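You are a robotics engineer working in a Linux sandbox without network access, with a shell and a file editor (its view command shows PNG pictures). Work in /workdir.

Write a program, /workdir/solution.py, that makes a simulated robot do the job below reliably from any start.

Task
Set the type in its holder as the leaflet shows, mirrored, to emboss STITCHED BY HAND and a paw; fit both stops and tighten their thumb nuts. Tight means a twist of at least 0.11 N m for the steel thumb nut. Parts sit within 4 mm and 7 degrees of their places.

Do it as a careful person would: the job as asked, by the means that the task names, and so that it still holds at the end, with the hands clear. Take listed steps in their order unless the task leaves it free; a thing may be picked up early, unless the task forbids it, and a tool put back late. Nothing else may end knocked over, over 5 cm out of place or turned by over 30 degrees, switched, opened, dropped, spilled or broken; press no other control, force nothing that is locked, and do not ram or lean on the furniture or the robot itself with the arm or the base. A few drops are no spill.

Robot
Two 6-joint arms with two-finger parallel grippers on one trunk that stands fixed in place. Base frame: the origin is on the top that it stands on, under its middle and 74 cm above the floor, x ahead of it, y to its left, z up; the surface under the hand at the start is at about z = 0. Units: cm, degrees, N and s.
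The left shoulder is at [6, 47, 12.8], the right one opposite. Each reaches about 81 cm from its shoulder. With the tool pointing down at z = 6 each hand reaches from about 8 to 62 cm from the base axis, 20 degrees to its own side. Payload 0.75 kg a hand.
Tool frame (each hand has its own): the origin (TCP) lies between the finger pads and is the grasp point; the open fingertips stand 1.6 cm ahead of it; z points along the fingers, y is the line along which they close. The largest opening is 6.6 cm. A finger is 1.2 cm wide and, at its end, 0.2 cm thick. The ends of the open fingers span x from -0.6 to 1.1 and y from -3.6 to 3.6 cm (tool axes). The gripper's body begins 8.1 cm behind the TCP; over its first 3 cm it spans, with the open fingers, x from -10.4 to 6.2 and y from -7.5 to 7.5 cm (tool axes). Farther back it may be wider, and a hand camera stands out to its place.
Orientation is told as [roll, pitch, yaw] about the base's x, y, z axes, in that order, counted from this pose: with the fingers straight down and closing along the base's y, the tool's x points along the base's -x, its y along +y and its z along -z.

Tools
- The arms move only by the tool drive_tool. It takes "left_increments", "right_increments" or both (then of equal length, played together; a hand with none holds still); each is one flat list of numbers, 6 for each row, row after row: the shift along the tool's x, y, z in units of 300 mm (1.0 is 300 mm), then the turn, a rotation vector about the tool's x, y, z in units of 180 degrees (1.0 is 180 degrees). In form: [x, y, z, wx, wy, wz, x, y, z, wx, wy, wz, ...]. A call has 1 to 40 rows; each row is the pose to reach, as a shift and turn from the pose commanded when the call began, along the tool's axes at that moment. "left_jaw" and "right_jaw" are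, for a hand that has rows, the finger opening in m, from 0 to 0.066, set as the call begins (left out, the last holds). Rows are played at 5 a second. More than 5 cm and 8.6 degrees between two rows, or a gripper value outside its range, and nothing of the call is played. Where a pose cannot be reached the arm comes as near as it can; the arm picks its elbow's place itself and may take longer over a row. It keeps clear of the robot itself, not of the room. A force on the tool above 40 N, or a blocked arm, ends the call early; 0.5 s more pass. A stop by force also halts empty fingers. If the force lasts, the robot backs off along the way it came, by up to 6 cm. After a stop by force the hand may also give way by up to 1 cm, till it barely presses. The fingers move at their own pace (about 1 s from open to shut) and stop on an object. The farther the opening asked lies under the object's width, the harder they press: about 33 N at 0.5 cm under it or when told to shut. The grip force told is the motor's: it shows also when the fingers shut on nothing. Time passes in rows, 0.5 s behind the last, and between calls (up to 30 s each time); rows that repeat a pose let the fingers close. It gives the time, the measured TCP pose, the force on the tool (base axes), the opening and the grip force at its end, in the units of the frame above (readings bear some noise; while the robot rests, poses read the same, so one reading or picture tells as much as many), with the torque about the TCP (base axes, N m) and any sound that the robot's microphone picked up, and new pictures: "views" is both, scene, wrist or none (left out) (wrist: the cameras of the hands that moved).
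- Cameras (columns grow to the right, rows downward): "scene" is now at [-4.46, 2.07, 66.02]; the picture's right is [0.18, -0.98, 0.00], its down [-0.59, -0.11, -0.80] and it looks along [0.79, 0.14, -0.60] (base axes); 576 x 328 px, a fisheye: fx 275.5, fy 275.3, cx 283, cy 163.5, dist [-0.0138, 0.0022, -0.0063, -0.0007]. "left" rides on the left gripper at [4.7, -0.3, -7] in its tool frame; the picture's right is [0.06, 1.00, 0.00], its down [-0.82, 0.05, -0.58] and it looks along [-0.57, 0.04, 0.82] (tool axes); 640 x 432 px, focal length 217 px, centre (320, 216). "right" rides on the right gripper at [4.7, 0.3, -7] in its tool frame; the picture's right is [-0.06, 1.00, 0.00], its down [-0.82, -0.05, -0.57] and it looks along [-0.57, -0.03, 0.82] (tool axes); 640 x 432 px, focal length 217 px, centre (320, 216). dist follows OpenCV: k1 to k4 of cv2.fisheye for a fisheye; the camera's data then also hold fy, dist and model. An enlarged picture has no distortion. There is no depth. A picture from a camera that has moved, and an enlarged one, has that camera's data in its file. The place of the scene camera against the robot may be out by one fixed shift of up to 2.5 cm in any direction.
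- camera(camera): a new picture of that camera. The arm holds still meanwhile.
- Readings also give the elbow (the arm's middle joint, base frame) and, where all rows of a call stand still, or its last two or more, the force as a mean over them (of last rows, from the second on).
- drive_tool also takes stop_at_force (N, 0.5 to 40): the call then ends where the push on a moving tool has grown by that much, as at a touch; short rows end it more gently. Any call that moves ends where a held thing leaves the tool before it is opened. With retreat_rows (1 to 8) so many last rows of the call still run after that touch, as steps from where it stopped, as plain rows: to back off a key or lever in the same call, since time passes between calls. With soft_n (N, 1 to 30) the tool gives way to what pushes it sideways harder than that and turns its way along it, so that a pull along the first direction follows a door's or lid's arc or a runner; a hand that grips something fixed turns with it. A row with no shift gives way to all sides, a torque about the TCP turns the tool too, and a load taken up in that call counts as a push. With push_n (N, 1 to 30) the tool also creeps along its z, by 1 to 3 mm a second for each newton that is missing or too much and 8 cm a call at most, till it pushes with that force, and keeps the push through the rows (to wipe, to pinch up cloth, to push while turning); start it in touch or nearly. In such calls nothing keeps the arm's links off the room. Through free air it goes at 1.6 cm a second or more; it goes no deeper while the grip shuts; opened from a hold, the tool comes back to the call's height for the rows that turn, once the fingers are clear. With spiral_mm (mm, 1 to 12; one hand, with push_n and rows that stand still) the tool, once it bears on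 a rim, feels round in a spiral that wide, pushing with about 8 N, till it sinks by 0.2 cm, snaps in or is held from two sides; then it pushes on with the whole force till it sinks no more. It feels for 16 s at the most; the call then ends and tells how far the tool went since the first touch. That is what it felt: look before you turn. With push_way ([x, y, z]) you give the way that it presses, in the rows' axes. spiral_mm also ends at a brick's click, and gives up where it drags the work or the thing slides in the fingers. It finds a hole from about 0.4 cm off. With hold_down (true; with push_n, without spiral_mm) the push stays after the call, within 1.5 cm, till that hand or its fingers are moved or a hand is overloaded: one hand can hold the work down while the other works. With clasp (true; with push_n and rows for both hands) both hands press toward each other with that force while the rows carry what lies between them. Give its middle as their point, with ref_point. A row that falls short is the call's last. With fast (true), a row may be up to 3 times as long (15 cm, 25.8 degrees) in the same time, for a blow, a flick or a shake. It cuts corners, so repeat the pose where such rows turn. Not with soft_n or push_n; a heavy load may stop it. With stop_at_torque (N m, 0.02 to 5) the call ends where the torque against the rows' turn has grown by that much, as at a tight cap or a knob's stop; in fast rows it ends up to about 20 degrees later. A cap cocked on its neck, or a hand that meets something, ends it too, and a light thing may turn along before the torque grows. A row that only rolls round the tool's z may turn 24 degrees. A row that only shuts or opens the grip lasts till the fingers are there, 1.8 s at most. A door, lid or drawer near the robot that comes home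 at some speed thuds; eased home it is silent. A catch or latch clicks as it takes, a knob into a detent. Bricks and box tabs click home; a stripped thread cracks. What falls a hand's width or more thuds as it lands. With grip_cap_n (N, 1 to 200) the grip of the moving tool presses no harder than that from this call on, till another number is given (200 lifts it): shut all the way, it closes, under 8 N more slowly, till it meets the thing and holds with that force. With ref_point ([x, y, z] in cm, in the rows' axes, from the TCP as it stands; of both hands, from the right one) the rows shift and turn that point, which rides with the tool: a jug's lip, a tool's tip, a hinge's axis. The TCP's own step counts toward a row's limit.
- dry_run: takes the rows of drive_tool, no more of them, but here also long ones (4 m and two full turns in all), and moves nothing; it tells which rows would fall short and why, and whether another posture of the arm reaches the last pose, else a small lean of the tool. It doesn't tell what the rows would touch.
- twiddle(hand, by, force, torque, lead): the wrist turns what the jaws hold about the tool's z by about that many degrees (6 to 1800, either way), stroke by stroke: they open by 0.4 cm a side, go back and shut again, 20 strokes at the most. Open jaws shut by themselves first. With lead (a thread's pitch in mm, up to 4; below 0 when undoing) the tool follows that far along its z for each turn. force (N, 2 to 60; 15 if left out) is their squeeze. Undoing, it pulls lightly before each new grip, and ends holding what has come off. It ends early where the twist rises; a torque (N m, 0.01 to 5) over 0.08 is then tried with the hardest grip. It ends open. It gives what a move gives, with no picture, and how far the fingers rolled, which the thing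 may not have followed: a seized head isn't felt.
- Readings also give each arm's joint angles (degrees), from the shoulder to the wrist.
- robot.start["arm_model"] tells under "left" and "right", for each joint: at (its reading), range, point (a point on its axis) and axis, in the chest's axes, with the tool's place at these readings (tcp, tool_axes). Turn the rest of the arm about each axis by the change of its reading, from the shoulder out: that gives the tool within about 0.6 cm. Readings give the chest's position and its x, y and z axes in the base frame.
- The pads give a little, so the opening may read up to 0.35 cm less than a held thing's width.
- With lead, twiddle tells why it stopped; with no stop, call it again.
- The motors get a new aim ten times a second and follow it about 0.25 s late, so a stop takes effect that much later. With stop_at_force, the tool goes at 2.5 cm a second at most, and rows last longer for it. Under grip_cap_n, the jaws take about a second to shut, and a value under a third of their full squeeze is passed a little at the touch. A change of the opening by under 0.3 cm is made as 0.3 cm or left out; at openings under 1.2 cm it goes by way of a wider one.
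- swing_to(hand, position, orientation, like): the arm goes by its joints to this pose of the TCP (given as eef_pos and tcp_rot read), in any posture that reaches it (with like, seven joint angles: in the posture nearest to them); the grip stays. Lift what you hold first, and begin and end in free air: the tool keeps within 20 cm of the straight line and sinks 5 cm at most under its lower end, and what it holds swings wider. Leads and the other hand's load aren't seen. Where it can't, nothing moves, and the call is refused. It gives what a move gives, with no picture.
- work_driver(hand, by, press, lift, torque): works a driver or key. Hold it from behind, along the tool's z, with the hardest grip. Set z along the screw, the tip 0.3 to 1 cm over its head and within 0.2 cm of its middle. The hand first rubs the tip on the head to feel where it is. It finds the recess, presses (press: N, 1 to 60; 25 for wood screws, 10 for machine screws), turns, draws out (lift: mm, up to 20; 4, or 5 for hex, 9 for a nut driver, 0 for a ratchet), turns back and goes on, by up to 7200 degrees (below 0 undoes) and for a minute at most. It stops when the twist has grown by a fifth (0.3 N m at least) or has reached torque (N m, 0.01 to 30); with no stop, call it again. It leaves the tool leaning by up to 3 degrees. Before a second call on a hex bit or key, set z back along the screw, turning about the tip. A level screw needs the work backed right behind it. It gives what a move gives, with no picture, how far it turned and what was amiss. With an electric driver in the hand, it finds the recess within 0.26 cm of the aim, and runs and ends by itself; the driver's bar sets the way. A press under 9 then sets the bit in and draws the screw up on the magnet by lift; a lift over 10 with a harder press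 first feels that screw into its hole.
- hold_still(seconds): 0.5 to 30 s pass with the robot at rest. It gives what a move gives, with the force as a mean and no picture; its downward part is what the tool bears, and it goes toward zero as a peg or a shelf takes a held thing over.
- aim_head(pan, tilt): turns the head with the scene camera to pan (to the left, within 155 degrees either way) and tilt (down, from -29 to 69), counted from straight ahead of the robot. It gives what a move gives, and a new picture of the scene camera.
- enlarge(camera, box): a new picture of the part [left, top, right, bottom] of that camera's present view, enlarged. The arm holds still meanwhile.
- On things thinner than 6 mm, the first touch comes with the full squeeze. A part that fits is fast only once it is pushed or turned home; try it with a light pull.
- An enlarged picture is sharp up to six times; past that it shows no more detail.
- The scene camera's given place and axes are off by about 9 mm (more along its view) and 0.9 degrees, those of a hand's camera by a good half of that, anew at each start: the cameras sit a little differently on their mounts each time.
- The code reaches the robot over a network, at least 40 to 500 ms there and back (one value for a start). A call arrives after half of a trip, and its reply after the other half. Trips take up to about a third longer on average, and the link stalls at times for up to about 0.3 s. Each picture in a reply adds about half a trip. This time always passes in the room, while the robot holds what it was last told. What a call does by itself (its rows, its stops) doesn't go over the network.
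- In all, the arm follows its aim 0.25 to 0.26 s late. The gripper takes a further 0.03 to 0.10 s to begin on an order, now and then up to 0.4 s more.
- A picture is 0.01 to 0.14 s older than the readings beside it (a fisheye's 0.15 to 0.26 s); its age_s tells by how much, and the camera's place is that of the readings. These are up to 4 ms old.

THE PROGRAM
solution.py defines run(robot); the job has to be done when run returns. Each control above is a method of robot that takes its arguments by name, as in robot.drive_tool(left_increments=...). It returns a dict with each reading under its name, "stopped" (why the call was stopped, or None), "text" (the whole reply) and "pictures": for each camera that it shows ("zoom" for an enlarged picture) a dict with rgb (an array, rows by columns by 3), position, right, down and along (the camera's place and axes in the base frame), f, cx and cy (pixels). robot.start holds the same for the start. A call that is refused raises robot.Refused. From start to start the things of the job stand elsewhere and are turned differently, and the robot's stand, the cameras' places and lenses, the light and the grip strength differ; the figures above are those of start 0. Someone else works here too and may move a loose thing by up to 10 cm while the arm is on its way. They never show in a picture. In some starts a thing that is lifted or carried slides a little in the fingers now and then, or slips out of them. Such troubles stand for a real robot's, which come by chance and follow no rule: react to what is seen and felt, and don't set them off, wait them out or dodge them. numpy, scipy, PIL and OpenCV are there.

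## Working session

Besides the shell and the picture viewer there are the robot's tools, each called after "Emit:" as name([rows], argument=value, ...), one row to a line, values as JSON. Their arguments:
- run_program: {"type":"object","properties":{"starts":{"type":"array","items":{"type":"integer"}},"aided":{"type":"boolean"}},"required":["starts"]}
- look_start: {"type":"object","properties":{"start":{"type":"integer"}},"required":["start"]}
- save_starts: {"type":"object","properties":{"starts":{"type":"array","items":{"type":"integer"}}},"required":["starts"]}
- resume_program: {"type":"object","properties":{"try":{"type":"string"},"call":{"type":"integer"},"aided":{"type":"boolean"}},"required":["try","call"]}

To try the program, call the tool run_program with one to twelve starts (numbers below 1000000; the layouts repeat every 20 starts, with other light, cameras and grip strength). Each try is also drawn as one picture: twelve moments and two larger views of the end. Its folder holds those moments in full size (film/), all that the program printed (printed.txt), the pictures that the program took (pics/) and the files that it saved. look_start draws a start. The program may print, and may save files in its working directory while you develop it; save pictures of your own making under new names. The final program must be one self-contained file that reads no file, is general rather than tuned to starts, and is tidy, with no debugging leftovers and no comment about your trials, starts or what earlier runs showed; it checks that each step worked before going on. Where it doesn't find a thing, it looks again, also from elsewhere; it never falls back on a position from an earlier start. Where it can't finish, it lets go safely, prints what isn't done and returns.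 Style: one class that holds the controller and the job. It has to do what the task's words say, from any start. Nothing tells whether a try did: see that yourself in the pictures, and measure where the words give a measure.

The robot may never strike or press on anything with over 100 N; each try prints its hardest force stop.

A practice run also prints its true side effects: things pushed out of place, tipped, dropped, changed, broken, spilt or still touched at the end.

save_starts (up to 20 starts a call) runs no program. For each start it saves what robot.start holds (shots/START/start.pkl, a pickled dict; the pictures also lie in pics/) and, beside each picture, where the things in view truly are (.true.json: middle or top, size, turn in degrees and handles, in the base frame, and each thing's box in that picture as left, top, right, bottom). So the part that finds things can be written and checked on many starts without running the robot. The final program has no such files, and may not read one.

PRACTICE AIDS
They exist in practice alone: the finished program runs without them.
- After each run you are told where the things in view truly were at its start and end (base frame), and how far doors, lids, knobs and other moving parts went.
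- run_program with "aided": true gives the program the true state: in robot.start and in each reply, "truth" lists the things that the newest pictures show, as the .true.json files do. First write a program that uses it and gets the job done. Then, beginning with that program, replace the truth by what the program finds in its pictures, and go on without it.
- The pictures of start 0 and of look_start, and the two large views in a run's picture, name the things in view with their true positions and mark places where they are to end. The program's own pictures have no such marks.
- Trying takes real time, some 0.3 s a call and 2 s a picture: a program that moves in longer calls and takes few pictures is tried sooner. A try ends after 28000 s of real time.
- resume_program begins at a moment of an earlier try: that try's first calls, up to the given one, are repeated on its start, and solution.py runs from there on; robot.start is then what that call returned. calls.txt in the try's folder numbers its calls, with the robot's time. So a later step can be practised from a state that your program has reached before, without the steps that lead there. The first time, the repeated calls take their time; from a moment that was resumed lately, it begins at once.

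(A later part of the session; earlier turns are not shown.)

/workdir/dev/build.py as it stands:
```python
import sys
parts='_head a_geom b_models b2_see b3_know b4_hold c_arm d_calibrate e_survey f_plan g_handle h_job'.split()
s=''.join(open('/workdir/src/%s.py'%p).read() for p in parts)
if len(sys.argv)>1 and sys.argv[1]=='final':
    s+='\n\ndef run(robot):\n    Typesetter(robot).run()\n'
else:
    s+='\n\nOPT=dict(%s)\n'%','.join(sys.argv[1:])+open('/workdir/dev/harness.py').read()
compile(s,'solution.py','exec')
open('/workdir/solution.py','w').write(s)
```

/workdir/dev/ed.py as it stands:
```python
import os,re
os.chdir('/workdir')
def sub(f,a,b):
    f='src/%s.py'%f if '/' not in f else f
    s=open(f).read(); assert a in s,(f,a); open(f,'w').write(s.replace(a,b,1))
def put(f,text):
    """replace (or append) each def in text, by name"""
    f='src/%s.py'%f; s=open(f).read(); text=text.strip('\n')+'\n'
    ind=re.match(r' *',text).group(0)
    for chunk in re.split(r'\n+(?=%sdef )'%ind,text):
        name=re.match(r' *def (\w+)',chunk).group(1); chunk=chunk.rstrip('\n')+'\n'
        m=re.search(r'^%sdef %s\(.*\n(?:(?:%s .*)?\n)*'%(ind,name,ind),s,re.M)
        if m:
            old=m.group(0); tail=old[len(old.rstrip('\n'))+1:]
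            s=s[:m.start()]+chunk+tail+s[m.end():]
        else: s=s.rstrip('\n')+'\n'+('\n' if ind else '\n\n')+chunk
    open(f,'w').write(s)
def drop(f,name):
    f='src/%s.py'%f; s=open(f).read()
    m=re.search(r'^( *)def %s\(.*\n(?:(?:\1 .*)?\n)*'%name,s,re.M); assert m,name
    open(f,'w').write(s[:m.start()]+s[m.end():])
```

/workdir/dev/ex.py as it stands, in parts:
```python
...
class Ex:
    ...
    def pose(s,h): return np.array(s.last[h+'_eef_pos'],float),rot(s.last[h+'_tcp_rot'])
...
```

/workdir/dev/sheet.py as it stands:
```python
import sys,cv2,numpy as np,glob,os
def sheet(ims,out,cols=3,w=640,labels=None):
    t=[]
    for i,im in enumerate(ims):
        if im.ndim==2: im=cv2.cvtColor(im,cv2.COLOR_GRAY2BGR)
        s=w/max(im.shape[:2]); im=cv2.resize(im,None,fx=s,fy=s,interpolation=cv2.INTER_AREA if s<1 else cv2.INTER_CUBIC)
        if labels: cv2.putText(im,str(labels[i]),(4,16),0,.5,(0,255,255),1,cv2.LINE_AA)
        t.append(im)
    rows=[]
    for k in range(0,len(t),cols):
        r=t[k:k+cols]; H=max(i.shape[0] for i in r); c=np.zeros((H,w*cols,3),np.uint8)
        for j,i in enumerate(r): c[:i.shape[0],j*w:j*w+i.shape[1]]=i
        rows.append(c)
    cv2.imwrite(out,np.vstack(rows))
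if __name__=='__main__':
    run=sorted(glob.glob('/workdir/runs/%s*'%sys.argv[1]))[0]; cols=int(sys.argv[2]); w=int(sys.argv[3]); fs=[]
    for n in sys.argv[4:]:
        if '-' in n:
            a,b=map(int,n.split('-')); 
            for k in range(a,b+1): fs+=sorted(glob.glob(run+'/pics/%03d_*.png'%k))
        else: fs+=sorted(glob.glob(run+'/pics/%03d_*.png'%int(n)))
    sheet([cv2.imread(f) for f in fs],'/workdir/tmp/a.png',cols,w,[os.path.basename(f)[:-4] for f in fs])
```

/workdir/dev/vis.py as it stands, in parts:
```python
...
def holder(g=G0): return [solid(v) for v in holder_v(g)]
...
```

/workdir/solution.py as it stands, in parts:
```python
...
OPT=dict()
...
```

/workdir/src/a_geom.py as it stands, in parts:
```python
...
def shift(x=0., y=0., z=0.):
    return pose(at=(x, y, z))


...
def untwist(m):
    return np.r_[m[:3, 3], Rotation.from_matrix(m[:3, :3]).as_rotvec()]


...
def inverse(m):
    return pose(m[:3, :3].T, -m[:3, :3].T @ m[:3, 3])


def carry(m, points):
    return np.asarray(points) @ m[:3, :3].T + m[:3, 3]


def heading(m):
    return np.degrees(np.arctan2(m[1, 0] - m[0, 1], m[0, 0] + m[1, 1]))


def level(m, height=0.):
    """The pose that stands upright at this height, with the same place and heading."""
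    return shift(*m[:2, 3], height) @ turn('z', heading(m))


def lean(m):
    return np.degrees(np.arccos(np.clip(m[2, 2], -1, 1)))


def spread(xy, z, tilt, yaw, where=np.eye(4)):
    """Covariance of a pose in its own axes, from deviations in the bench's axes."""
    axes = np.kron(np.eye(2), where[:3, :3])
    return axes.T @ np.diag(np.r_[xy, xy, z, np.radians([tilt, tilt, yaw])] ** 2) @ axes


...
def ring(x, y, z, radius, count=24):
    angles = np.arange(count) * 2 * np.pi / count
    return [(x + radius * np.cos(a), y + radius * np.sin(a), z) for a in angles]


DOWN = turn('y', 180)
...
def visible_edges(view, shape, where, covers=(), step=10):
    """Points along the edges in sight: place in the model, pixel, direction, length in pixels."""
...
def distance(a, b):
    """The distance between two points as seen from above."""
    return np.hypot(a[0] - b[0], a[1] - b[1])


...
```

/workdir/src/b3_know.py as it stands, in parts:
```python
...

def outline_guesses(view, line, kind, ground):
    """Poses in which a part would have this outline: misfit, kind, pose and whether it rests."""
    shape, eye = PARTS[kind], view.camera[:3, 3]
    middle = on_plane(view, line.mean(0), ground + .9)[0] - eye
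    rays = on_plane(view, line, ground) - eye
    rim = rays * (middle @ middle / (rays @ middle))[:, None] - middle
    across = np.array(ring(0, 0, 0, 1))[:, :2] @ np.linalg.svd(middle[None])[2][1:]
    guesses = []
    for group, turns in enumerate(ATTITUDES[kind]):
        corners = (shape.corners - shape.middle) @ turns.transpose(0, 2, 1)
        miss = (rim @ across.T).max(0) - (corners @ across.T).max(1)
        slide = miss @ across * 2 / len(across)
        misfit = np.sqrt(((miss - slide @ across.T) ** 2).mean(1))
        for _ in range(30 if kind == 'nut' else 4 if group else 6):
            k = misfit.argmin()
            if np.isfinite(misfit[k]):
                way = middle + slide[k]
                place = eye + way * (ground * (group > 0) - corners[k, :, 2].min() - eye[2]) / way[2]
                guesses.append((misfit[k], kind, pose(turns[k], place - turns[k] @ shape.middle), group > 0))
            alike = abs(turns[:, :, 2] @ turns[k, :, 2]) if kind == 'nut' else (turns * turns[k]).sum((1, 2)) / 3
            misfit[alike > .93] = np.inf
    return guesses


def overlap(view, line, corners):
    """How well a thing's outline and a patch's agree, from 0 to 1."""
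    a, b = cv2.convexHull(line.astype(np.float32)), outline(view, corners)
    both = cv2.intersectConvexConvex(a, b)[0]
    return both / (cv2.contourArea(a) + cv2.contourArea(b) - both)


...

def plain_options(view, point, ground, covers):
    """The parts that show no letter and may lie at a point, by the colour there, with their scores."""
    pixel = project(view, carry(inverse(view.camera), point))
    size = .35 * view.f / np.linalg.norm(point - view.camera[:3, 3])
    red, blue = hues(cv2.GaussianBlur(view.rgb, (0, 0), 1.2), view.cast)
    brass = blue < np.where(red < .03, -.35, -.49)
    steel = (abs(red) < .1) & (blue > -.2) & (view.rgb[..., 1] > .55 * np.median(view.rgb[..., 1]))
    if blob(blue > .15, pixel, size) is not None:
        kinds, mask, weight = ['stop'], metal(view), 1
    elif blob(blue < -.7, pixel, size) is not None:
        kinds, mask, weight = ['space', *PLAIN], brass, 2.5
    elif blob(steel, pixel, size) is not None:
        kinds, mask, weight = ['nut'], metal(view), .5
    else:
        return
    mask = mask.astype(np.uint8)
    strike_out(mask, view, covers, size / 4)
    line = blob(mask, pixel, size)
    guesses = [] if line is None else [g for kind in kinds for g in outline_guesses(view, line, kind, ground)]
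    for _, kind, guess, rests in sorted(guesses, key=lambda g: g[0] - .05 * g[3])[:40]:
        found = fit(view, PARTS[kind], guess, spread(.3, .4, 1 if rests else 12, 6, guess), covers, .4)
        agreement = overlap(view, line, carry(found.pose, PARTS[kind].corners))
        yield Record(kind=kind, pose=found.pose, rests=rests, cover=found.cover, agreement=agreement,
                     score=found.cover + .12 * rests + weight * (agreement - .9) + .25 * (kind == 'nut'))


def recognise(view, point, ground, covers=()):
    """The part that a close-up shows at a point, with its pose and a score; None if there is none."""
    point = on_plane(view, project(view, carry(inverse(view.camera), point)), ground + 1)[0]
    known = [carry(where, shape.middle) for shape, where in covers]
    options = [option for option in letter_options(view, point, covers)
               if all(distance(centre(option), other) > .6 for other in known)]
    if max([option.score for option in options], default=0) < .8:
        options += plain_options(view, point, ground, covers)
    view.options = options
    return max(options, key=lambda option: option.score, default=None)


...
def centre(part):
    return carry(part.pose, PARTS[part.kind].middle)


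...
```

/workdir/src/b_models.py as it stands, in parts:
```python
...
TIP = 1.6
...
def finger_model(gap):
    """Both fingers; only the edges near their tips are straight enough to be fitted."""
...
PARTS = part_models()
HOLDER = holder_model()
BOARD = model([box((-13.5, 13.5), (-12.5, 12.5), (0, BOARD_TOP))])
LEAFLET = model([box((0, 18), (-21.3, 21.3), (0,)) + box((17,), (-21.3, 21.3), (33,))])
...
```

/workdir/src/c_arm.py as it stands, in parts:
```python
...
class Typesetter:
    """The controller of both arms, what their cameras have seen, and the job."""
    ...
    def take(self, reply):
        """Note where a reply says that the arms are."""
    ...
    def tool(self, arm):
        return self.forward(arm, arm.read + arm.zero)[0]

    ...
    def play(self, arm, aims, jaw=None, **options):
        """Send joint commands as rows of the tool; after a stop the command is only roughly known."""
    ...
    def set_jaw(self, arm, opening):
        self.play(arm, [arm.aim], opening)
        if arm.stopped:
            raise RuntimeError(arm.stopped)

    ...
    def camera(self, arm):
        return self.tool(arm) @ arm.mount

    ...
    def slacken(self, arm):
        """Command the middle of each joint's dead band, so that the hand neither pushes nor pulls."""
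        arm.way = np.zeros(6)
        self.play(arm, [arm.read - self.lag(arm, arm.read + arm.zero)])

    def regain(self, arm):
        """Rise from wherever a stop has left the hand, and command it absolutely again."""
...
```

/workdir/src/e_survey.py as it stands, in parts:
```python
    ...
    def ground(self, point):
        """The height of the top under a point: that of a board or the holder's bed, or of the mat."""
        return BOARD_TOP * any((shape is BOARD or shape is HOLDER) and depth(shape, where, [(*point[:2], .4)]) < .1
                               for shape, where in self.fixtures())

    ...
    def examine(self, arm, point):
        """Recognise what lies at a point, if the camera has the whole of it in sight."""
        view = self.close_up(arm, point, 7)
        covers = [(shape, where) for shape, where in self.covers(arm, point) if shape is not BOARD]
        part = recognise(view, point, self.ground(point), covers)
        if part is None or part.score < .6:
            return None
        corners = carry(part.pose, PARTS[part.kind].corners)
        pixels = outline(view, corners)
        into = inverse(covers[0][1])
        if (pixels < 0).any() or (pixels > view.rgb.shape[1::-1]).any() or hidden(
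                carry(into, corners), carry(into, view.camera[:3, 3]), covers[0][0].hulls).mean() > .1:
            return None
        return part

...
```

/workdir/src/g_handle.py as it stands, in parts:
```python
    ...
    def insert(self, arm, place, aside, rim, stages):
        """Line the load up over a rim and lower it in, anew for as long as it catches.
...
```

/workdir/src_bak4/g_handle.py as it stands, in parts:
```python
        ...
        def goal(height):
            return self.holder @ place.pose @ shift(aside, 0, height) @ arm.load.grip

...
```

```bash
cd /workdir/dev; cat > e3.py <<'E'
from ed import *
sub('b3_know','def outline_guesses(view, line, kind, ground):','def outline_guesses(view, line, kind, ground):')
sub('b3_know',"(ground * (group > 0) - corners[k, :, 2].min() - eye[2])","(ground - corners[k, :, 2].min() - eye[2])")
sub('b3_know',"def plain_options(view, point, ground, covers):","def plain_options(view, point, grounds, covers):")
sub('b3_know',"""    guesses = [] if line is None else [g for kind in kinds for g in outline_guesses(view, line, kind, ground)]
    for _, kind, guess, rests in sorted(guesses, key=lambda g: g[0] - .05 * g[3])[:40]:
        found = fit(view, PARTS[kind], guess, spread(.3, .4, 1 if rests else 12, 6, guess), covers, .4)
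        agreement = overlap(view, line, carry(found.pose, PARTS[kind].corners))
        yield Record(kind=kind, pose=found.pose, rests=rests, cover=found.cover, agreement=agreement,
                     score=found.cover + .12 * rests + weight * (agreement - .9) + .25 * (kind == 'nut'))
""","""    if line is None:
        return
    guesses = [guess for kind, ground in product(kinds, grounds)
               for guess in outline_guesses(view, line, kind, ground) if guess[3] or ground == min(grounds)]
    for _, kind, guess, rests in sorted(guesses, key=lambda guess: guess[0] - .05 * guess[3])[:40]:
        found = fit(view, PARTS[kind], guess, spread(.3, .15, 1 if rests else 12, 6, guess), covers, .4)
        corners = carry(found.pose, PARTS[kind].corners)
        afloat = abs(corners[:, 2].min() - carry(guess, PARTS[kind].corners)[:, 2].min())
        score = found.cover + weight * (overlap(view, line, corners) - .9) - .6 * max(afloat - .25, 0)
        yield Record(kind=kind, pose=found.pose, rests=rests, score=score + .12 * rests + .25 * (kind == 'nut'))
""")
sub('b3_know',"def recognise(view, point, ground, covers=()):","def recognise(view, point, grounds, covers):")
sub('b3_know',"point)), ground + 1)[0]","point)), np.mean(grounds) + 1)[0]")
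sub('b3_know',"plain_options(view, point, ground, covers)\n    view.options = options\n","plain_options(view, point, grounds, covers)\n")
sub('b3_know',"    view.options = options\n","")
sub('e_survey',"        part = recognise(view, point, self.ground(point), covers)\n","        part = recognise(view, point, list({self.ground(near) for near in ring(*point, .7, 6)}), covers)\n")
E
python e3.py
cat > harness.py <<'E'

import pickle, time, traceback, sys, glob
np.set_printoptions(precision=2, suppress=True, linewidth=200)
class Proxy:
    def __init__(s, robot): s.r = robot; s.start = robot.start; s.n = 0; s.clock = 0; s.Refused = robot.Refused; s.last = robot.start; s.seen = None
    def __getattr__(s, name):
        def call(**kw):
            s.n += 1
            r = getattr(s.r, name)(**kw); s.clock = r.get('clock', s.clock)
            if 'left_force' in r: s.last = r
            if r.get('stopped'): say('STOP', name, r['stopped'][:90])
            if 'sound' in r['text'] or 'heard' in r['text']: say('SOUND', [l for l in r['text'].split('\n') if 'sound' in l or 'heard' in l])
            s.seen = r.get('truth')
            return r
        return call
D = None
def say(*a, loud=False):
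    line = '%4d %5.0f ' % (D.robot.n, D.robot.clock) + ' '.join(str(x) for x in a)
    open('trace.txt', 'a').write(line + '\n')
    if loud: sys.stdout.write(line[:100] + '\n')
def print(*a): say(*a, loud=True)
def p6(m):
    v = untwist(m); return np.r_[v[:3], np.degrees(v[3:])]
NAMED = {**PARTS, 'holder': HOLDER, 'leaflet': LEAFLET, 'board': BOARD}
def named(shape): return next((k for k, v in NAMED.items() if v is shape), 'fingers')
_fit, _recognise = fit, recognise
def fit(view, shape, guess, prior, covers=(), reach=.4, tries=24):
    f = _fit(view, shape, guess, prior, covers, reach, tries)
    if hasattr(view, 'entry') and named(shape) not in ('fingers', 'board'):
        view.entry['fits'].append((named(shape), guess, f.pose, f.cover))
        view.entry.update(covers=[(named(k), w) for k, w in covers], prior=prior)
    D.lastfit = f; return f
def recognise(view, point, grounds, covers):
    r = _recognise(view, point, grounds, covers)
    view.entry.update(point=point, grounds=grounds, covers=[(named(k), w) for k, w in covers], best=r and dict(r.__dict__), fits=[]); return r
class Dev(Typesetter):
    def __init__(s, robot):
        global D; D = s
        s.log = []; s.chunk = 0; s.robot = Proxy(robot)
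        if OPT.get('resume'):
            run, call = OPT['resume']
            s.__dict__.update(pickle.load(open(glob.glob('/workdir/runs/' + run)[0] + '/state_%d.pkl' % call, 'rb'))); s.robot.n = call
            s.furniture = [(NAMED[k], w) for k, w in s.furniture]
        else: super().__init__(s.robot)
    def prepare(s):
        super().prepare(); say('parts', ' '.join('%s:%.2f%s' % (p.kind, p.score, '' if lean(p.pose) < 5 else '@%d' % lean(p.pose)) for p in s.parts), 'leads', len(s.leads))
        only = OPT.get('only')
        if isinstance(only, dict): only = next((v for k, v in only.items() if distance(k, s.holder[:, 3]) < .7), None)
        if only:
            for i, p in enumerate(s.places): p.done = i not in only
    def advance(s, place):
        d = {k: v for k, v in s.__dict__.items() if k not in ('log', 'chunk', 'robot', 'sightings', 'lastfit')}
        d['furniture'] = [(named(k), w) for k, w in s.furniture]; d['sightings'] = []
        pickle.dump(d, open('state_%d.pkl' % s.robot.n, 'wb')); say('== advance', place.kind)
        if len(s.log) > 100: s.dump()
        super().advance(place)
    def picture(s, arm, middle=None, zoom=1.):
        v = super().picture(arm, middle, zoom); fr = sys._getframe(1); tags = []
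        while len(tags) < 3:
            if fr.f_code.co_name not in ('close_up', 'picture', '<listcomp>', *tags): tags.append(fr.f_code.co_name)
            fr = fr.f_back
        v.entry = dict(tag=tags[0], by=tags[1], n=s.robot.n, jpg=cv2.imencode('.jpg', v.rgb, [1, 93])[1], f=v.f, centre=v.centre, camera=v.camera, arm=arm.name, cast=arm.cast, read=arm.read, gap=arm.gap, tool=s.tool(arm), fits=[], truth=s.robot.seen, holder=s.holder, load=arm.load and dict(arm.load.__dict__))
        s.log.append(v.entry); return v
    def move(s, arm, *goals, **kw):
        super().move(arm, *goals, **kw); miss = (s.tool(arm) - goals[-1])[:3, 3]
        if kw.get('touching') and abs(miss).max() > .35: say('  touch: miss', miss, 'F', s.robot.last[arm.name + '_force'])
    def examine(s, arm, point):
        p = super().examine(arm, point); s.log[-1].update(result=p and dict(p.__dict__))
        say('  examine', point, p and '%s %.2f lean %d rests %d %s' % (p.kind, p.score, lean(p.pose), p.rests, centre(p))); return p
    def inspect(s, point, known=None):
        p = super().inspect(point, known); say(' inspect', known.kind if known else point, '->', p and '%s %.2f lean %d %s' % (p.kind, p.score, lean(p.pose), centre(p))); return p
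    def plan(s, part, place):
        t = time.process_time(); p = super().plan(part, place)
        say(' plan', p.arm.name, 'tilt %.0f' % (180 - lean(p.pose @ p.grip)), 'room %.2f open %.1f' % (p.room, p.opening), 'goal', None if p.goal is None else '%s lean %d' % (p.goal[:3, 3], lean(p.goal)), 'cpu %.1f' % (time.process_time() - t)); return p
    def see_load(s, arm):
        g = arm.load.grip; super().see_load(arm); d = p6(g @ inverse(arm.load.grip))
        if abs(d[:3]).max() > .15 or abs(d[3:]).max() > 2.5 or s.lastfit.cover < .6: say('  load', d, 'c%.2f gap %.2f' % (s.lastfit.cover, arm.gap))
    def see_holder(s, arm):
        h = s.holder; super().see_holder(arm); d = p6(inverse(h) @ s.holder)
        if abs(d[:3]).max() > .3 or abs(d[3:]).max() > 1.2 or s.lastfit.cover < .5: say('  holder', d, 'c%.2f' % s.lastfit.cover, 'z %.2f lean %.1f' % (s.holder[2, 3], lean(s.holder)))
    def see_fitted(s, arm, place):
        o = super().see_fitted(arm, place); say(' fitted', place.kind, None if o is None else p6(o), 'c%.2f' % s.lastfit.cover); return o
    def roll(s, arm, *a, **kw):
        super().roll(arm, *a, **kw); say('  roll', a, 'twist %.2f gap %.2f q %.1f' % (arm.twist, arm.gap, arm.read[5]), s.tool(arm)[:3, 3], 'grip', s.robot.last[arm.name + '_finger_force'])
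    def draw_holder(s):
        h = s.holder; super().draw_holder(); say('drawn', (s.holder - h)[:2, 3], round(heading(s.holder) - heading(h), 1))
    def gauge(s, arm, place):
        o = super().gauge(arm, place); say('  gauge', place.kind, o); return o
    def spot_holder(s, arm):
        h = s.holder; super().spot_holder(arm); say('  spot', s.holder[:2, 3], round(heading(s.holder)), '' if h is None else p6(inverse(h) @ s.holder))
    def review(s):
        w = super().review(); say('review wrong', [p.kind for p in w]); return w
    def look_round(s, point):
        super().look_round(point); say(' look_round', point, 'leads', len(s.leads))
    def dump(s):
        pickle.dump(s.log, open('log_%02d.pkl' % s.chunk, 'wb')); s.chunk += 1; s.log = []
    def tighten(s, place):
        super().tighten(place)
        if OPT.get('probe'): exec(open('/workdir/dev/probe.py').read(), {**globals(), 's': s, 'place': place})
def run(robot):
    t0 = time.time(); d = Dev(robot)
    try: d.run()
    except Exception: say(traceback.format_exc()); sys.stdout.write(traceback.format_exc()[-600:])
    finally: d.dump(); say('real', round(time.time() - t0), 'cpu', round(time.process_time()), 'done', sum(p.done for p in d.places), loud=True)
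E
cat > probe.py <<'E'
arm = s.busy
def nuts():
    r = s.robot.camera(camera=arm.name); T = r.get('truth') or []
    return len(T), [(t['name'][:6], t['centre'], t.get('yaw'), t.get('foot_top_z')) for t in T if ('nut' in t['name'] and distance(t['centre'], s.tool(arm)[:, 3]) < 2) or 'holder' in t['name']]
def steps(count, size):
    out = []
    for _ in range(count): Typesetter.roll(s, arm, size, size); out.append(arm.twist)
    return '%.3f +- %.3f' % (np.mean(out[1:]), np.std(out[1:])), np.array(out)
Typesetter.roll(s, arm, -340, 23); say('P free', *steps(10, 3))
for tip in (.1, .7, .35):
    Typesetter.roll(s, arm, -340, 23); Typesetter.roll(s, arm, 60, 23); s.see_holder(arm)
    hand = shift(*carry(s.holder @ place.pose, (0, 0, tip + TIP))) @ level(pose(s.tool(arm)[:3, :3]) @ DOWN) @ DOWN
    s.move(arm, shift(z=1.5) @ hand, hand, pace=1.2, jaw=3.2); s.move(arm, hand); s.slacken(arm); say('P before', nuts()); s.set_jaw(arm, 0)
    say('P tip', tip, 'z', (s.tool(arm) - hand)[:3, 3], *steps(12, 2), 'grip', s.robot.last[arm.name + '_finger_force'], arm.gap)
    say('P after', nuts())
    r = s.robot.hold_still(seconds=2); s.take(r); say('P hold', arm.twist)
    s.play(arm, [arm.aim], 3.2)
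r = s.robot.twiddle(hand=arm.name, by=60, torque=.15, lead=1.); s.take(r); say('P twiddle', r['text'][:700].replace('\n', ' | ')); say('P after', nuts())
arm.aim = arm.read.copy(); s.regain(arm)
E
cat > core.py <<'E'
import numpy as np, cv2, pickle, sys, glob, time
sys.path.insert(0,'/workdir/dev')
from sheet import sheet
np.set_printoptions(precision=2,suppress=True,linewidth=200)
exec(''.join(open('/workdir/src/%s.py'%p).read() for p in '_head a_geom b_models b2_see b3_know b4_hold c_arm d_calibrate e_survey f_plan g_handle h_job'.split()))
NAMED = {**PARTS, 'holder': HOLDER, 'leaflet': LEAFLET, 'board': BOARD}
def p6(m):
    v = untwist(m); return np.r_[v[:3], np.degrees(v[3:])]
def draw(view,shape,where,covers=(),im=None,col=(0,0,255),z=1):
    if im is None: im=cv2.resize(view.rgb[...,::-1],None,fx=z,fy=z,interpolation=cv2.INTER_CUBIC)
    for u in visible_edges(view,shape,where,covers,5/z)[1]: cv2.circle(im,tuple(((u*z-.5)*16).astype(int).tolist()),8,col,-1,cv2.LINE_AA,4)
    return im
def dirs(g): return sorted(glob.glob('/workdir/runs/'+g))
def logs(d):
    d=d if d[0]=='/' else dirs(d)[0]
    return [l for f in sorted(glob.glob(d+'/log_*.pkl')) for l in pickle.load(open(f,'rb'))]
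def V(l): return Record(rgb=cv2.imdecode(l['jpg'],1),f=l['f'],centre=l['centre'],camera=l['camera'],blurred={},cast=l.get('cast',0))
def C(l): return [(NAMED[k] if k!='fingers' else finger_model(l['gap']),w) for k,w in l.get('covers',[])]
def state(run,n):
    o=Typesetter.__new__(Typesetter); o.__dict__.update(pickle.load(open(dirs(run)[0]+'/state_%d.pkl'%n,'rb'))); o.furniture=[(NAMED[k],w) for k,w in o.furniture]; return o
def shown(l):
    v=V(l); im=v.rgb[...,::-1].copy(); t=''
    if l.get('best'): r=l['best']; draw(v,PARTS[r['kind']],r['pose'],im=im); t='%s %.2f'%(r['kind'],r['score'])
    elif l['fits']:
        name,g,p,c=l['fits'][-1] if l['tag'] in('see_load',) else max(l['fits'],key=lambda f:f[3]); draw(v,NAMED[name],p,im=im); t='%s %.2f'%(name,c)
    return im,'%d %s %s'%(l['n'],l['tag'],t)
E
cat > show.py <<'E'
"""show.py cols w RUN:n0-n1[:tag,tag] ...: logged pictures with the fits drawn"""
from core import *
ims=[];lab=[]
for a in sys.argv[3:]:
    run,span,*tags=a.split(':'); tags=tags[0].split(',') if tags else []; spans=[[int(x) for x in (s+'-'+s).split('-')[:2]] for s in span.split(',')]
    for l in logs(run):
        if any(a<=l['n']<=b for a,b in spans) and (not tags or l['tag'] in tags): im,t=shown(l); ims.append(im); lab.append(run.split('t')[-1]+'/'+t)
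sheet(ims,'/workdir/tmp/a.png',int(sys.argv[1]),int(sys.argv[2]),lab); print(len(ims))
E
cd ..; python dev/build.py "only={(37.4,-3.2):(16,18),(29.8,-.7):(16,18),(31.1,3.1):(0,1)}" probe=True
```

```text
(no output)
```

Emit:
run_program(starts=[7,0,2], aided=true)

```text
start 7: the program ran to its end; ended at 2150 s after 1401 calls; force stops 0; side effects: none; picture: runs/017_start7/film.png
truly, at the start (base frame, cm): type holder middle [37.4, -3.2, 1.4], turned -90.0 degrees; letter s block middle [45.7, -23.9, 2.0], turned -173.0 degrees; letter t block middle [28.5, 13.8, 2.0], turned 164.0 degrees; letter i block middle [41.9, -31.4, 2.0], turned -123.0 degrees; letter t block middle [26.8, 30.4, 2.0], turned -59.0 degrees; letter c block middle [45.4, 38.8, 0.8], turned -19.0 degrees; letter h block middle [31.6, -38.2, 2.0], turned -66.0 degrees; letter e block middle [31.7, 21.1, 2.0], turned 111.0 degrees; letter d block middle [38.2, -40.3, 2.0], turned 132.0 degrees; letter b block middle [34.8, -34.4, 2.0], turned 155.0 degrees; letter y block middle [35.9, 21.1, 2.0], turned 0.0 degrees; space block middle [32.6, 30.0, 1.7], turned -1.0 degrees; letter h block middle [26.6, -16.7, 2.0], turned -127.0 degrees; letter a block middle [37.6, -16.9, 2.0], turned -48.0 degrees; letter n block middle [27.6, 34.7, 2.0], turned -156.0 degrees; letter d block middle [29.7, -27.0, 2.0], turned -169.0 degrees
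truly, at the end (base frame, cm): type holder middle [34.8, 2.0, 1.4], turned -81.0 degrees; letter s block middle [45.7, -23.9, 2.0], turned -173.0 degrees; letter t block middle [28.4, 15.2, 2.0], turned 166.0 degrees; letter i block middle [41.9, -31.4, 2.0], turned -123.0 degrees; letter t block middle [26.3, 31.8, 2.0], turned -57.0 degrees; letter c block middle [45.4, 38.9, 0.8], turned 64.0 degrees; letter h block middle [31.6, -38.2, 2.0], turned -66.0 degrees; letter e block middle [31.3, 22.6, 2.0], turned 113.0 degrees; letter d block middle [38.2, -40.3, 2.0], turned 132.0 degrees; letter b block middle [34.8, -34.4, 2.0], turned 155.0 degrees; letter y block middle [35.5, 22.6, 2.0], turned 2.0 degrees; space block middle [32.0, 31.5, 1.7], turned 0.0 degrees; letter h block middle [26.6, -16.7, 2.0], turned -127.0 degrees; letter a block middle [37.6, -16.9, 2.0], turned -48.0 degrees; letter n block middle [26.9, 36.0, 2.0], turned -154.0 degrees; letter d block middle [29.7, -27.0, 2.0], turned -169.0 degrees
 130   138 Setback: the stop is not to be seen in the fingers
 313   406 Setback: the nut is not to be seen on its stud
 476   674 Setback: the holder is not where it was
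 641   933 Setback: the nut is not to be seen on its stud
 704  1052 Setback: the nut is not to be seen on its stud
 741  1111 Setback: the nut is not to be seen on its stud
 808  1220 Setback: the nut is not to be seen on its stud
 855  1299 Setback: the nut is not to be seen on its stud
 951  1458 Setback: the nut is not to be seen on its stud
1048  1609 Setback: the nut is not to be seen on its stud
1116  1729 Setback: the nut is not to be seen on its stud
1193  1855 Setback: the nut is not to be seen on its stud
1240  1935 Setback: the nut is not to be seen on its stud
1327  2060 Setback: the nut is not to be seen on its stud
1384  2137 Setback: the nut is not to be seen on its stud
1401  2150 Not done: nut
1401  2150 real 2209 cpu 49 done 19

start 0: the program ran to its end; ended at 467 s after 391 calls; force stops 0; side effects: none; picture: runs/017_start0/film.png
truly, at the start (base frame, cm): type holder middle [29.8, -0.7, 1.4], turned 101.0 degrees; letter s block middle [34.5, -14.0, 0.8], turned 178.0 degrees; letter t block middle [39.0, 25.1, 2.0], turned 68.0 degrees; letter i block middle [28.7, -15.3, 1.2], turned 133.0 degrees; letter t block middle [38.8, 13.9, 2.0], turned 48.0 degrees; letter c block middle [44.7, 26.2, 2.0], turned 18.0 degrees; letter h block middle [42.8, -44.1, 0.8], turned 165.0 degrees; letter e block middle [30.1, 26.6, 2.0], turned -56.0 degrees; letter d block middle [46.7, -31.2, 1.0], turned -76.0 degrees; letter b block middle [29.9, -31.6, 2.0], turned 157.0 degrees; letter y block middle [29.7, 32.1, 2.0], turned -15.0 degrees; space block middle [26.2, 37.9, 1.7], turned 124.0 degrees; letter h block middle [36.2, -33.1, 2.0], turned 8.0 degrees; letter a block middle [42.9, -37.0, 2.0], turned 82.0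 degrees; letter n block middle [27.9, 18.6, 2.0], turned -162.0 degrees; letter d block middle [47.0, -26.6, 1.0], turned 99.0 degrees
truly, at the end (base frame, cm): type holder middle [30.0, -0.9, 1.4], turned 100.0 degrees; letter s block middle [34.5, -14.0, 0.8], turned 178.0 degrees; letter t block middle [39.0, 25.1, 2.0], turned 68.0 degrees; letter i block middle [28.7, -15.3, 1.2], turned 133.0 degrees; letter t block middle [38.8, 13.9, 2.0], turned 48.0 degrees; letter c block middle [44.7, 26.2, 2.0], turned 18.0 degrees; letter h block middle [42.8, -44.1, 0.8], turned 165.0 degrees; letter e block middle [30.1, 26.6, 2.0], turned -56.0 degrees; letter d block middle [46.7, -31.2, 1.0], turned -76.0 degrees; letter b block middle [29.9, -31.6, 2.0], turned 157.0 degrees; letter y block middle [29.7, 32.1, 2.0], turned -15.0 degrees; letter h block middle [36.2, -33.1, 2.0], turned 8.0 degrees; letter a block middle [42.9, -37.0, 2.0], turned 82.0 degrees; letter n block middle [27.9, 18.6, 2.0], turned -162.0 degrees; letter d block middle [47.0, -26.6, 1.0], turned 99.0 degrees; paw block middle [45.1, 14.6, 2.0], turned 129.0 degrees
 164   169 Setback: the nut is not where it was
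 391   467 The type is set and both nuts are tight.
 391   467 real 438 cpu 25 done 20

start 2: the program ran to its end; ended at 463 s after 280 calls; force stops 0; side effects: none; picture: runs/017_start2/film.png
truly, at the start (base frame, cm): type holder middle [31.1, 3.1, 1.4], turned 9.0 degrees; letter s block middle [47.0, -20.5, 1.0], turned 77.0 degrees; letter t block middle [48.5, 21.8, 1.0], turned 109.0 degrees; letter i block middle [33.8, -40.8, 2.0], turned -102.0 degrees; letter t block middle [39.2, 25.9, 2.0], turned 42.0 degrees; letter c block middle [30.7, 32.0, 2.0], turned -28.0 degrees; letter h block middle [31.2, -18.0, 2.0], turned 127.0 degrees; letter e block middle [30.6, 15.1, 2.0], turned 98.0 degrees; letter d block middle [43.9, -39.9, 2.0], turned -77.0 degrees; letter b block middle [40.2, -29.2, 2.0], turned -85.0 degrees; letter y block middle [44.5, 27.0, 2.0], turned -55.0 degrees; space block middle [27.2, 25.4, 1.7], turned -93.0 degrees; letter h block middle [44.4, -24.8, 2.0], turned 26.0 degrees; letter a block middle [30.1, -27.1, 2.0], turned 68.0 degrees; letter n block middle [45.0, 11.3, 2.0], turned 98.0 degrees; letter d block middle [36.1, -22.9, 2.0], turned 80.0 degrees
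truly, at the end (base frame, cm): type holder middle [31.1, 3.0, 1.4], turned 9.0 degrees; letter s block middle [38.2, 6.3, 2.0], turned 9.0 degrees; letter t block middle [14.3, 22.0, 1.2], turned 90.0 degrees; letter i block middle [33.8, -40.8, 2.0], turned -102.0 degrees; letter t block middle [36.7, 6.1, 2.0], turned 9.0 degrees; letter c block middle [30.7, 32.0, 2.0], turned -28.0 degrees; letter h block middle [31.2, -18.0, 2.0], turned 127.0 degrees; letter e block middle [30.6, 15.1, 2.0], turned 98.0 degrees; letter d block middle [43.9, -39.9, 2.0], turned -77.0 degrees; letter b block middle [40.2, -29.2, 2.0], turned -85.0 degrees; letter y block middle [44.5, 27.0, 2.0], turned -55.0 degrees; space block middle [27.2, 25.4, 1.7], turned -93.0 degrees; letter h block middle [44.4, -24.8, 2.0], turned 26.0 degrees; letter a block middle [30.1, -27.1, 2.0], turned 68.0 degrees; letter n block middle [45.0, 11.3, 2.0], turned 98.0 degrees; letter d block middle [36.1, -22.9, 2.0], turned 80.0 degrees
 280   463 The type is set and both nuts are tight.
 280   463 real 343 cpu 25 done 20
```

```bash
cd /workdir; grep -E '^ *[0-9]+ +[0-9]+ P ' runs/017_start0/trace.txt | cut -c1-760; echo; awk '$1>120 && $1<480' runs/017_start7/trace.txt | grep -v -E 'examine|roll \(-340|roll \(2,' | cut -c1-135 | head -70
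```

```text
 307   376 P free 0.032 +- 0.022 [-0.01  0.04  0.05  0.07  0.02  0.02 -0.01  0.04  0.03  0.03]
 314   382 P before (16, [('type h', [29.9, -1.3, 1.4], 100.0, [0.0, 2.7])])
 327   396 P tip 0.1 z [0.1  0.01 0.14] 0.189 +- 0.050 [0.13 0.15 0.17 0.14 0.18 0.2  0.15 0.12 0.21 0.21 0.27 0.29] grip 32.8 1.86
 328   396 P after (16, [('type h', [29.9, -1.3, 1.4], 100.0, [0.0, 2.7])])
 329   399 P hold 0.1920577923312334
 337   406 P before (16, [('type h', [29.9, -1.3, 1.4], 100.0, [0.0, 2.7])])
 350   419 P tip 0.7 z [ 0.08 -0.04 -0.1 ] 0.186 +- 0.031 [0.12 0.12 0.16 0.24 0.18 0.2  0.17 0.17 0.21 0.18 0.21 0.22] grip 33.1 1.86
 351   419 P after (16, [('type h', [29.9, -1.3, 1.4], 100.0, [0.0, 2.7])])
 352   422 P hold 0.13999980113993735
 360   429 P before (16, [('type h', [29.9, -1.3, 1.4], 100.0, [0.0, 2.7])])
 373   442 P tip 0.35 z [ 0.1  -0.01 -0.06] 0.191 +- 0.028 [0.12 0.19 0.17 0.17 0.19 0.13 0.21 0.2  0.19 0.2  0.21 0.24] grip 33.0 1.86
 374   442 P after (16, [('type h', [29.9, -1.3, 1.4], 100.0, [0.0, 2.7])])
 375   445 P hold 0.14941475234950885
 377   454 P twiddle clock: 454.4 | left_eef_pos: [25.71, 39.09, 22.62] | left_tcp_rot: [2.1, -0.4, -0.6] | left_force: [0.8, -0.3, 0.1] | left_mean force: [0.14, 0.0, 0.06] | left_wrist_torque: [0.02, -0.01, -0.01] | left_finger_gap: 6.57 | left_finger_force: 0.1 | left_joint angles: [23.9, -27.6, 0.0, 116.8, -2.1, 91.3, 23.2] | left_elbow: [-1.9, 50.51, 42.1] | right_eef_pos: [28.87, -8.39, 3.51] | right_tcp_rot: [-1.4, -1.2, 84.6] | right_force: [-2.3, -4.9, -2.7] | right_mean force: [-1.81, -3.95, -1.74] | right_wrist_torque: [0.15, -0.17, 0.04] | right_finger_gap: 3.12 | right_finger_force: 0.1 | right_joint angles: [59.7, 24.5, 0.0, 93.7, -0.8, 60.2, -24.5] | right_elbow: [15.01, -31.6, 37.61] | chest position: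 [-0.02, 0.01, 12.82] | chest axes
 378   454 P after (16, [('type h', [30.0, -0.9, 1.4], 100.0, [0.0, 2.7])])

 123   126  inspect stop -> stop 1.02 lean 2 [ 26.59 -34.85   1.43]
 123   126  plan right tilt 0 room 0.36 open 5.6 goal [20.   -6.58  0.  ] lean 0 cpu 0.2
 130   138 Setback: the stop is not to be seen in the fingers
 131   140 STOP drive_tool stopped in row 1 (right hand): the held thing left the tool; the commanded pose is now the
 135   144   touch: miss [-0.    0.07  0.43] F [-4.3, -1.6, 30.1]
 140   150   spot [37.84 -3.36] -90 [ 0.05 -0.11  0.    0.    0.   -0.51]
 143   154  look_round [ 26.36 -35.08   1.23] leads 5
 143   154 review wrong []
 143   154 == advance stop
 147   158  inspect stop -> stop 1.12 lean 0 [41.82 14.52  1.49]
 147   158  plan left tilt 0 room 0.36 open 3.1 goal None cpu 0.2
 155   172   load [-0.18 -0.01 -0.01 -0.17  0.98  0.21] c0.81 gap 1.85
 159   182   gauge stop [ 0.11 -0.12  4.89]
 162   184   gauge stop [0.02 0.11 3.63]
 165   185   gauge stop [-0.06 -0.03  2.36]
 168   187   gauge stop [-0.1  -0.    1.07]
 171   188   gauge stop [-0.02  0.03  0.25]
 175   191  fitted stop [ 0.01  0.    0.26  0.04  0.22 -0.06] c0.80
 175   191 == advance nut
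 178   196  inspect nut -> nut 1.05 lean 0 [43.33 26.66  1.48]
 178   196  plan left tilt 0 room 0.36 open 3.2 goal None cpu 0.3
 190   221   gauge nut [0.26 0.05 3.67]
 193   222   gauge nut [0.05 0.   2.6 ]
 196   223   gauge nut [0.06 0.01 1.27]
 199   224   gauge nut [-0.24 -0.03  1.38]
 202   226   gauge nut [0.06 0.03 1.4 ]
 205   227   gauge nut [ 0.   -0.01  0.69]
 206   232   roll (340, 16) twist 0.02 gap 1.89 q -167.4 [39.86  4.03  4.16] grip 23.3
 208   234 == advance nut
 211   238  fitted nut [ 0.03 -0.    0.72  0.26  0.54 -0.1 ] c0.79
 215   246   roll (340, 23) twist 0.05 gap 1.89 q -167.0 [39.72  4.17  4.02] grip 23.3
 219   250  fitted nut [-0.02  0.02  0.49  0.07  0.19 -0.1 ] c0.78
 223   258   roll (340, 23) twist 0.03 gap 1.87 q -167.1 [39.69  4.19  4.15] grip 23.1
 227   262  fitted nut [ 0.01  0.    0.4   0.06  0.22 -0.11] c0.78
 231   270   roll (340, 23) twist 0.03 gap 1.89 q -167.0 [39.72  4.11  4.13] grip 23.1
 235   274  fitted nut [-0.02  0.02  0.29 -0.09  0.13 -0.09] c0.78
 240   289   roll (340, 7) twist 0.05 gap 1.89 q -167.2 [39.49  4.33  3.98] grip 23.7
 244   294  fitted nut [ 0.01  0.01  0.2   0.11  0.26 -0.03] c0.77
 249   309   roll (340, 7) twist 0.04 gap 1.87 q -167.3 [39.57  4.28  4.06] grip 22.8
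 253   313  fitted nut [-0.03  0.03  0.11 -0.04  0.25  0.06] c0.77
 257   324 STOP drive_tool stopped in row 29 (left hand): the torque grew by the amount asked; the commanded pose is 
 257   324   roll (340, 7) twist -0.10 gap 1.89 q -29.3 [39.65  4.41  3.94] grip 22.6
 269   338   touch: miss [ 0.09 -0.15  1.95] F [-2.2, 1.2, -5.6]
 273   341  fitted nut [0.03 0.01 0.25 0.3  0.51 0.13] c0.83
 277   356 STOP drive_tool stopped in row 24 (left hand): the torque grew by the amount asked; the commanded pose is 
 277   356   roll (340, 7) twist -0.13 gap 1.87 q 8.6 [39.58  4.32  3.86] grip 23.2
 289   370   touch: miss [ 0.19 -0.18  1.24] F [-1.9, 2.2, -6.2]
 293   373  fitted nut [0.03 0.01 0.23 0.41 0.6  0.16] c0.83
 297   388 STOP drive_tool stopped in row 26 (left hand): the torque grew by the amount asked; the commanded pose is 
 297   388   roll (340, 7) twist -0.16 gap 1.87 q -0.5 [39.79  4.33  3.87] grip 23.0
 307   400 STOP drive_tool stopped in row 3 (left hand): the held thing left the tool; the commanded pose is now the 
 309   402   touch: miss [ 0.14 -0.18  1.39] F [-0.8, 1.6, -6.0]
 312   406   holder [ 0.17  0.29 -0.02  0.04 -0.34 -1.97] c0.70 z -0.04 lean 1.0
 313   406  fitted nut None c0.14
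 313   406 Setback: the nut is not to be seen on its stud
 319   413   spot [38.15 -3.73] -91 [ 0.55  0.2   0.03  0.53  0.87 -0.12]
 321   417  look_round [40.29  4.57  7.63] leads 5
 323   417  fitted stop [ 0.08  0.01  0.12  0.27 -0.94 -1.07] c0.64
 325   417  fitted nut [-0.03 -0.01  0.33  0.16 -0.3   0.19] c0.84
 325   417 review wrong []
 325   417 == advance nut
 329   422  fitted nut [0.02 0.01 0.21 0.46 0.46 0.11] c0.84
 333   440 STOP drive_tool stopped in row 35 (left hand): the torque grew by the amount asked; the commanded pose is 
 333   440   roll (340, 7) twist -0.09 gap 1.89 q -72.1 [40.05  3.25  3.92] grip 22.9
 345   454   touch: miss [ 0.21 -0.3   1.26] F [-3.1, 2.0, -5.6]
 349   458  fitted nut [-0.02 -0.03  0.31  0.35  0.54  0.15] c0.80
 353   464 STOP drive_tool stopped in row 4 (left hand): the torque grew by the amount asked; the commanded pose is n
 353   464   roll (340, 23) twist -0.17 gap 1.89 q 105.9 [40.52  3.92  3.85] grip 23.8
 365   479   touch: miss [ 0.04 -0.11  1.36] F [-1.8, 2.0, -6.9]
 369   481  fitted nut [0.05 0.03 0.23 0.33 0.45 0.23] c0.83
```

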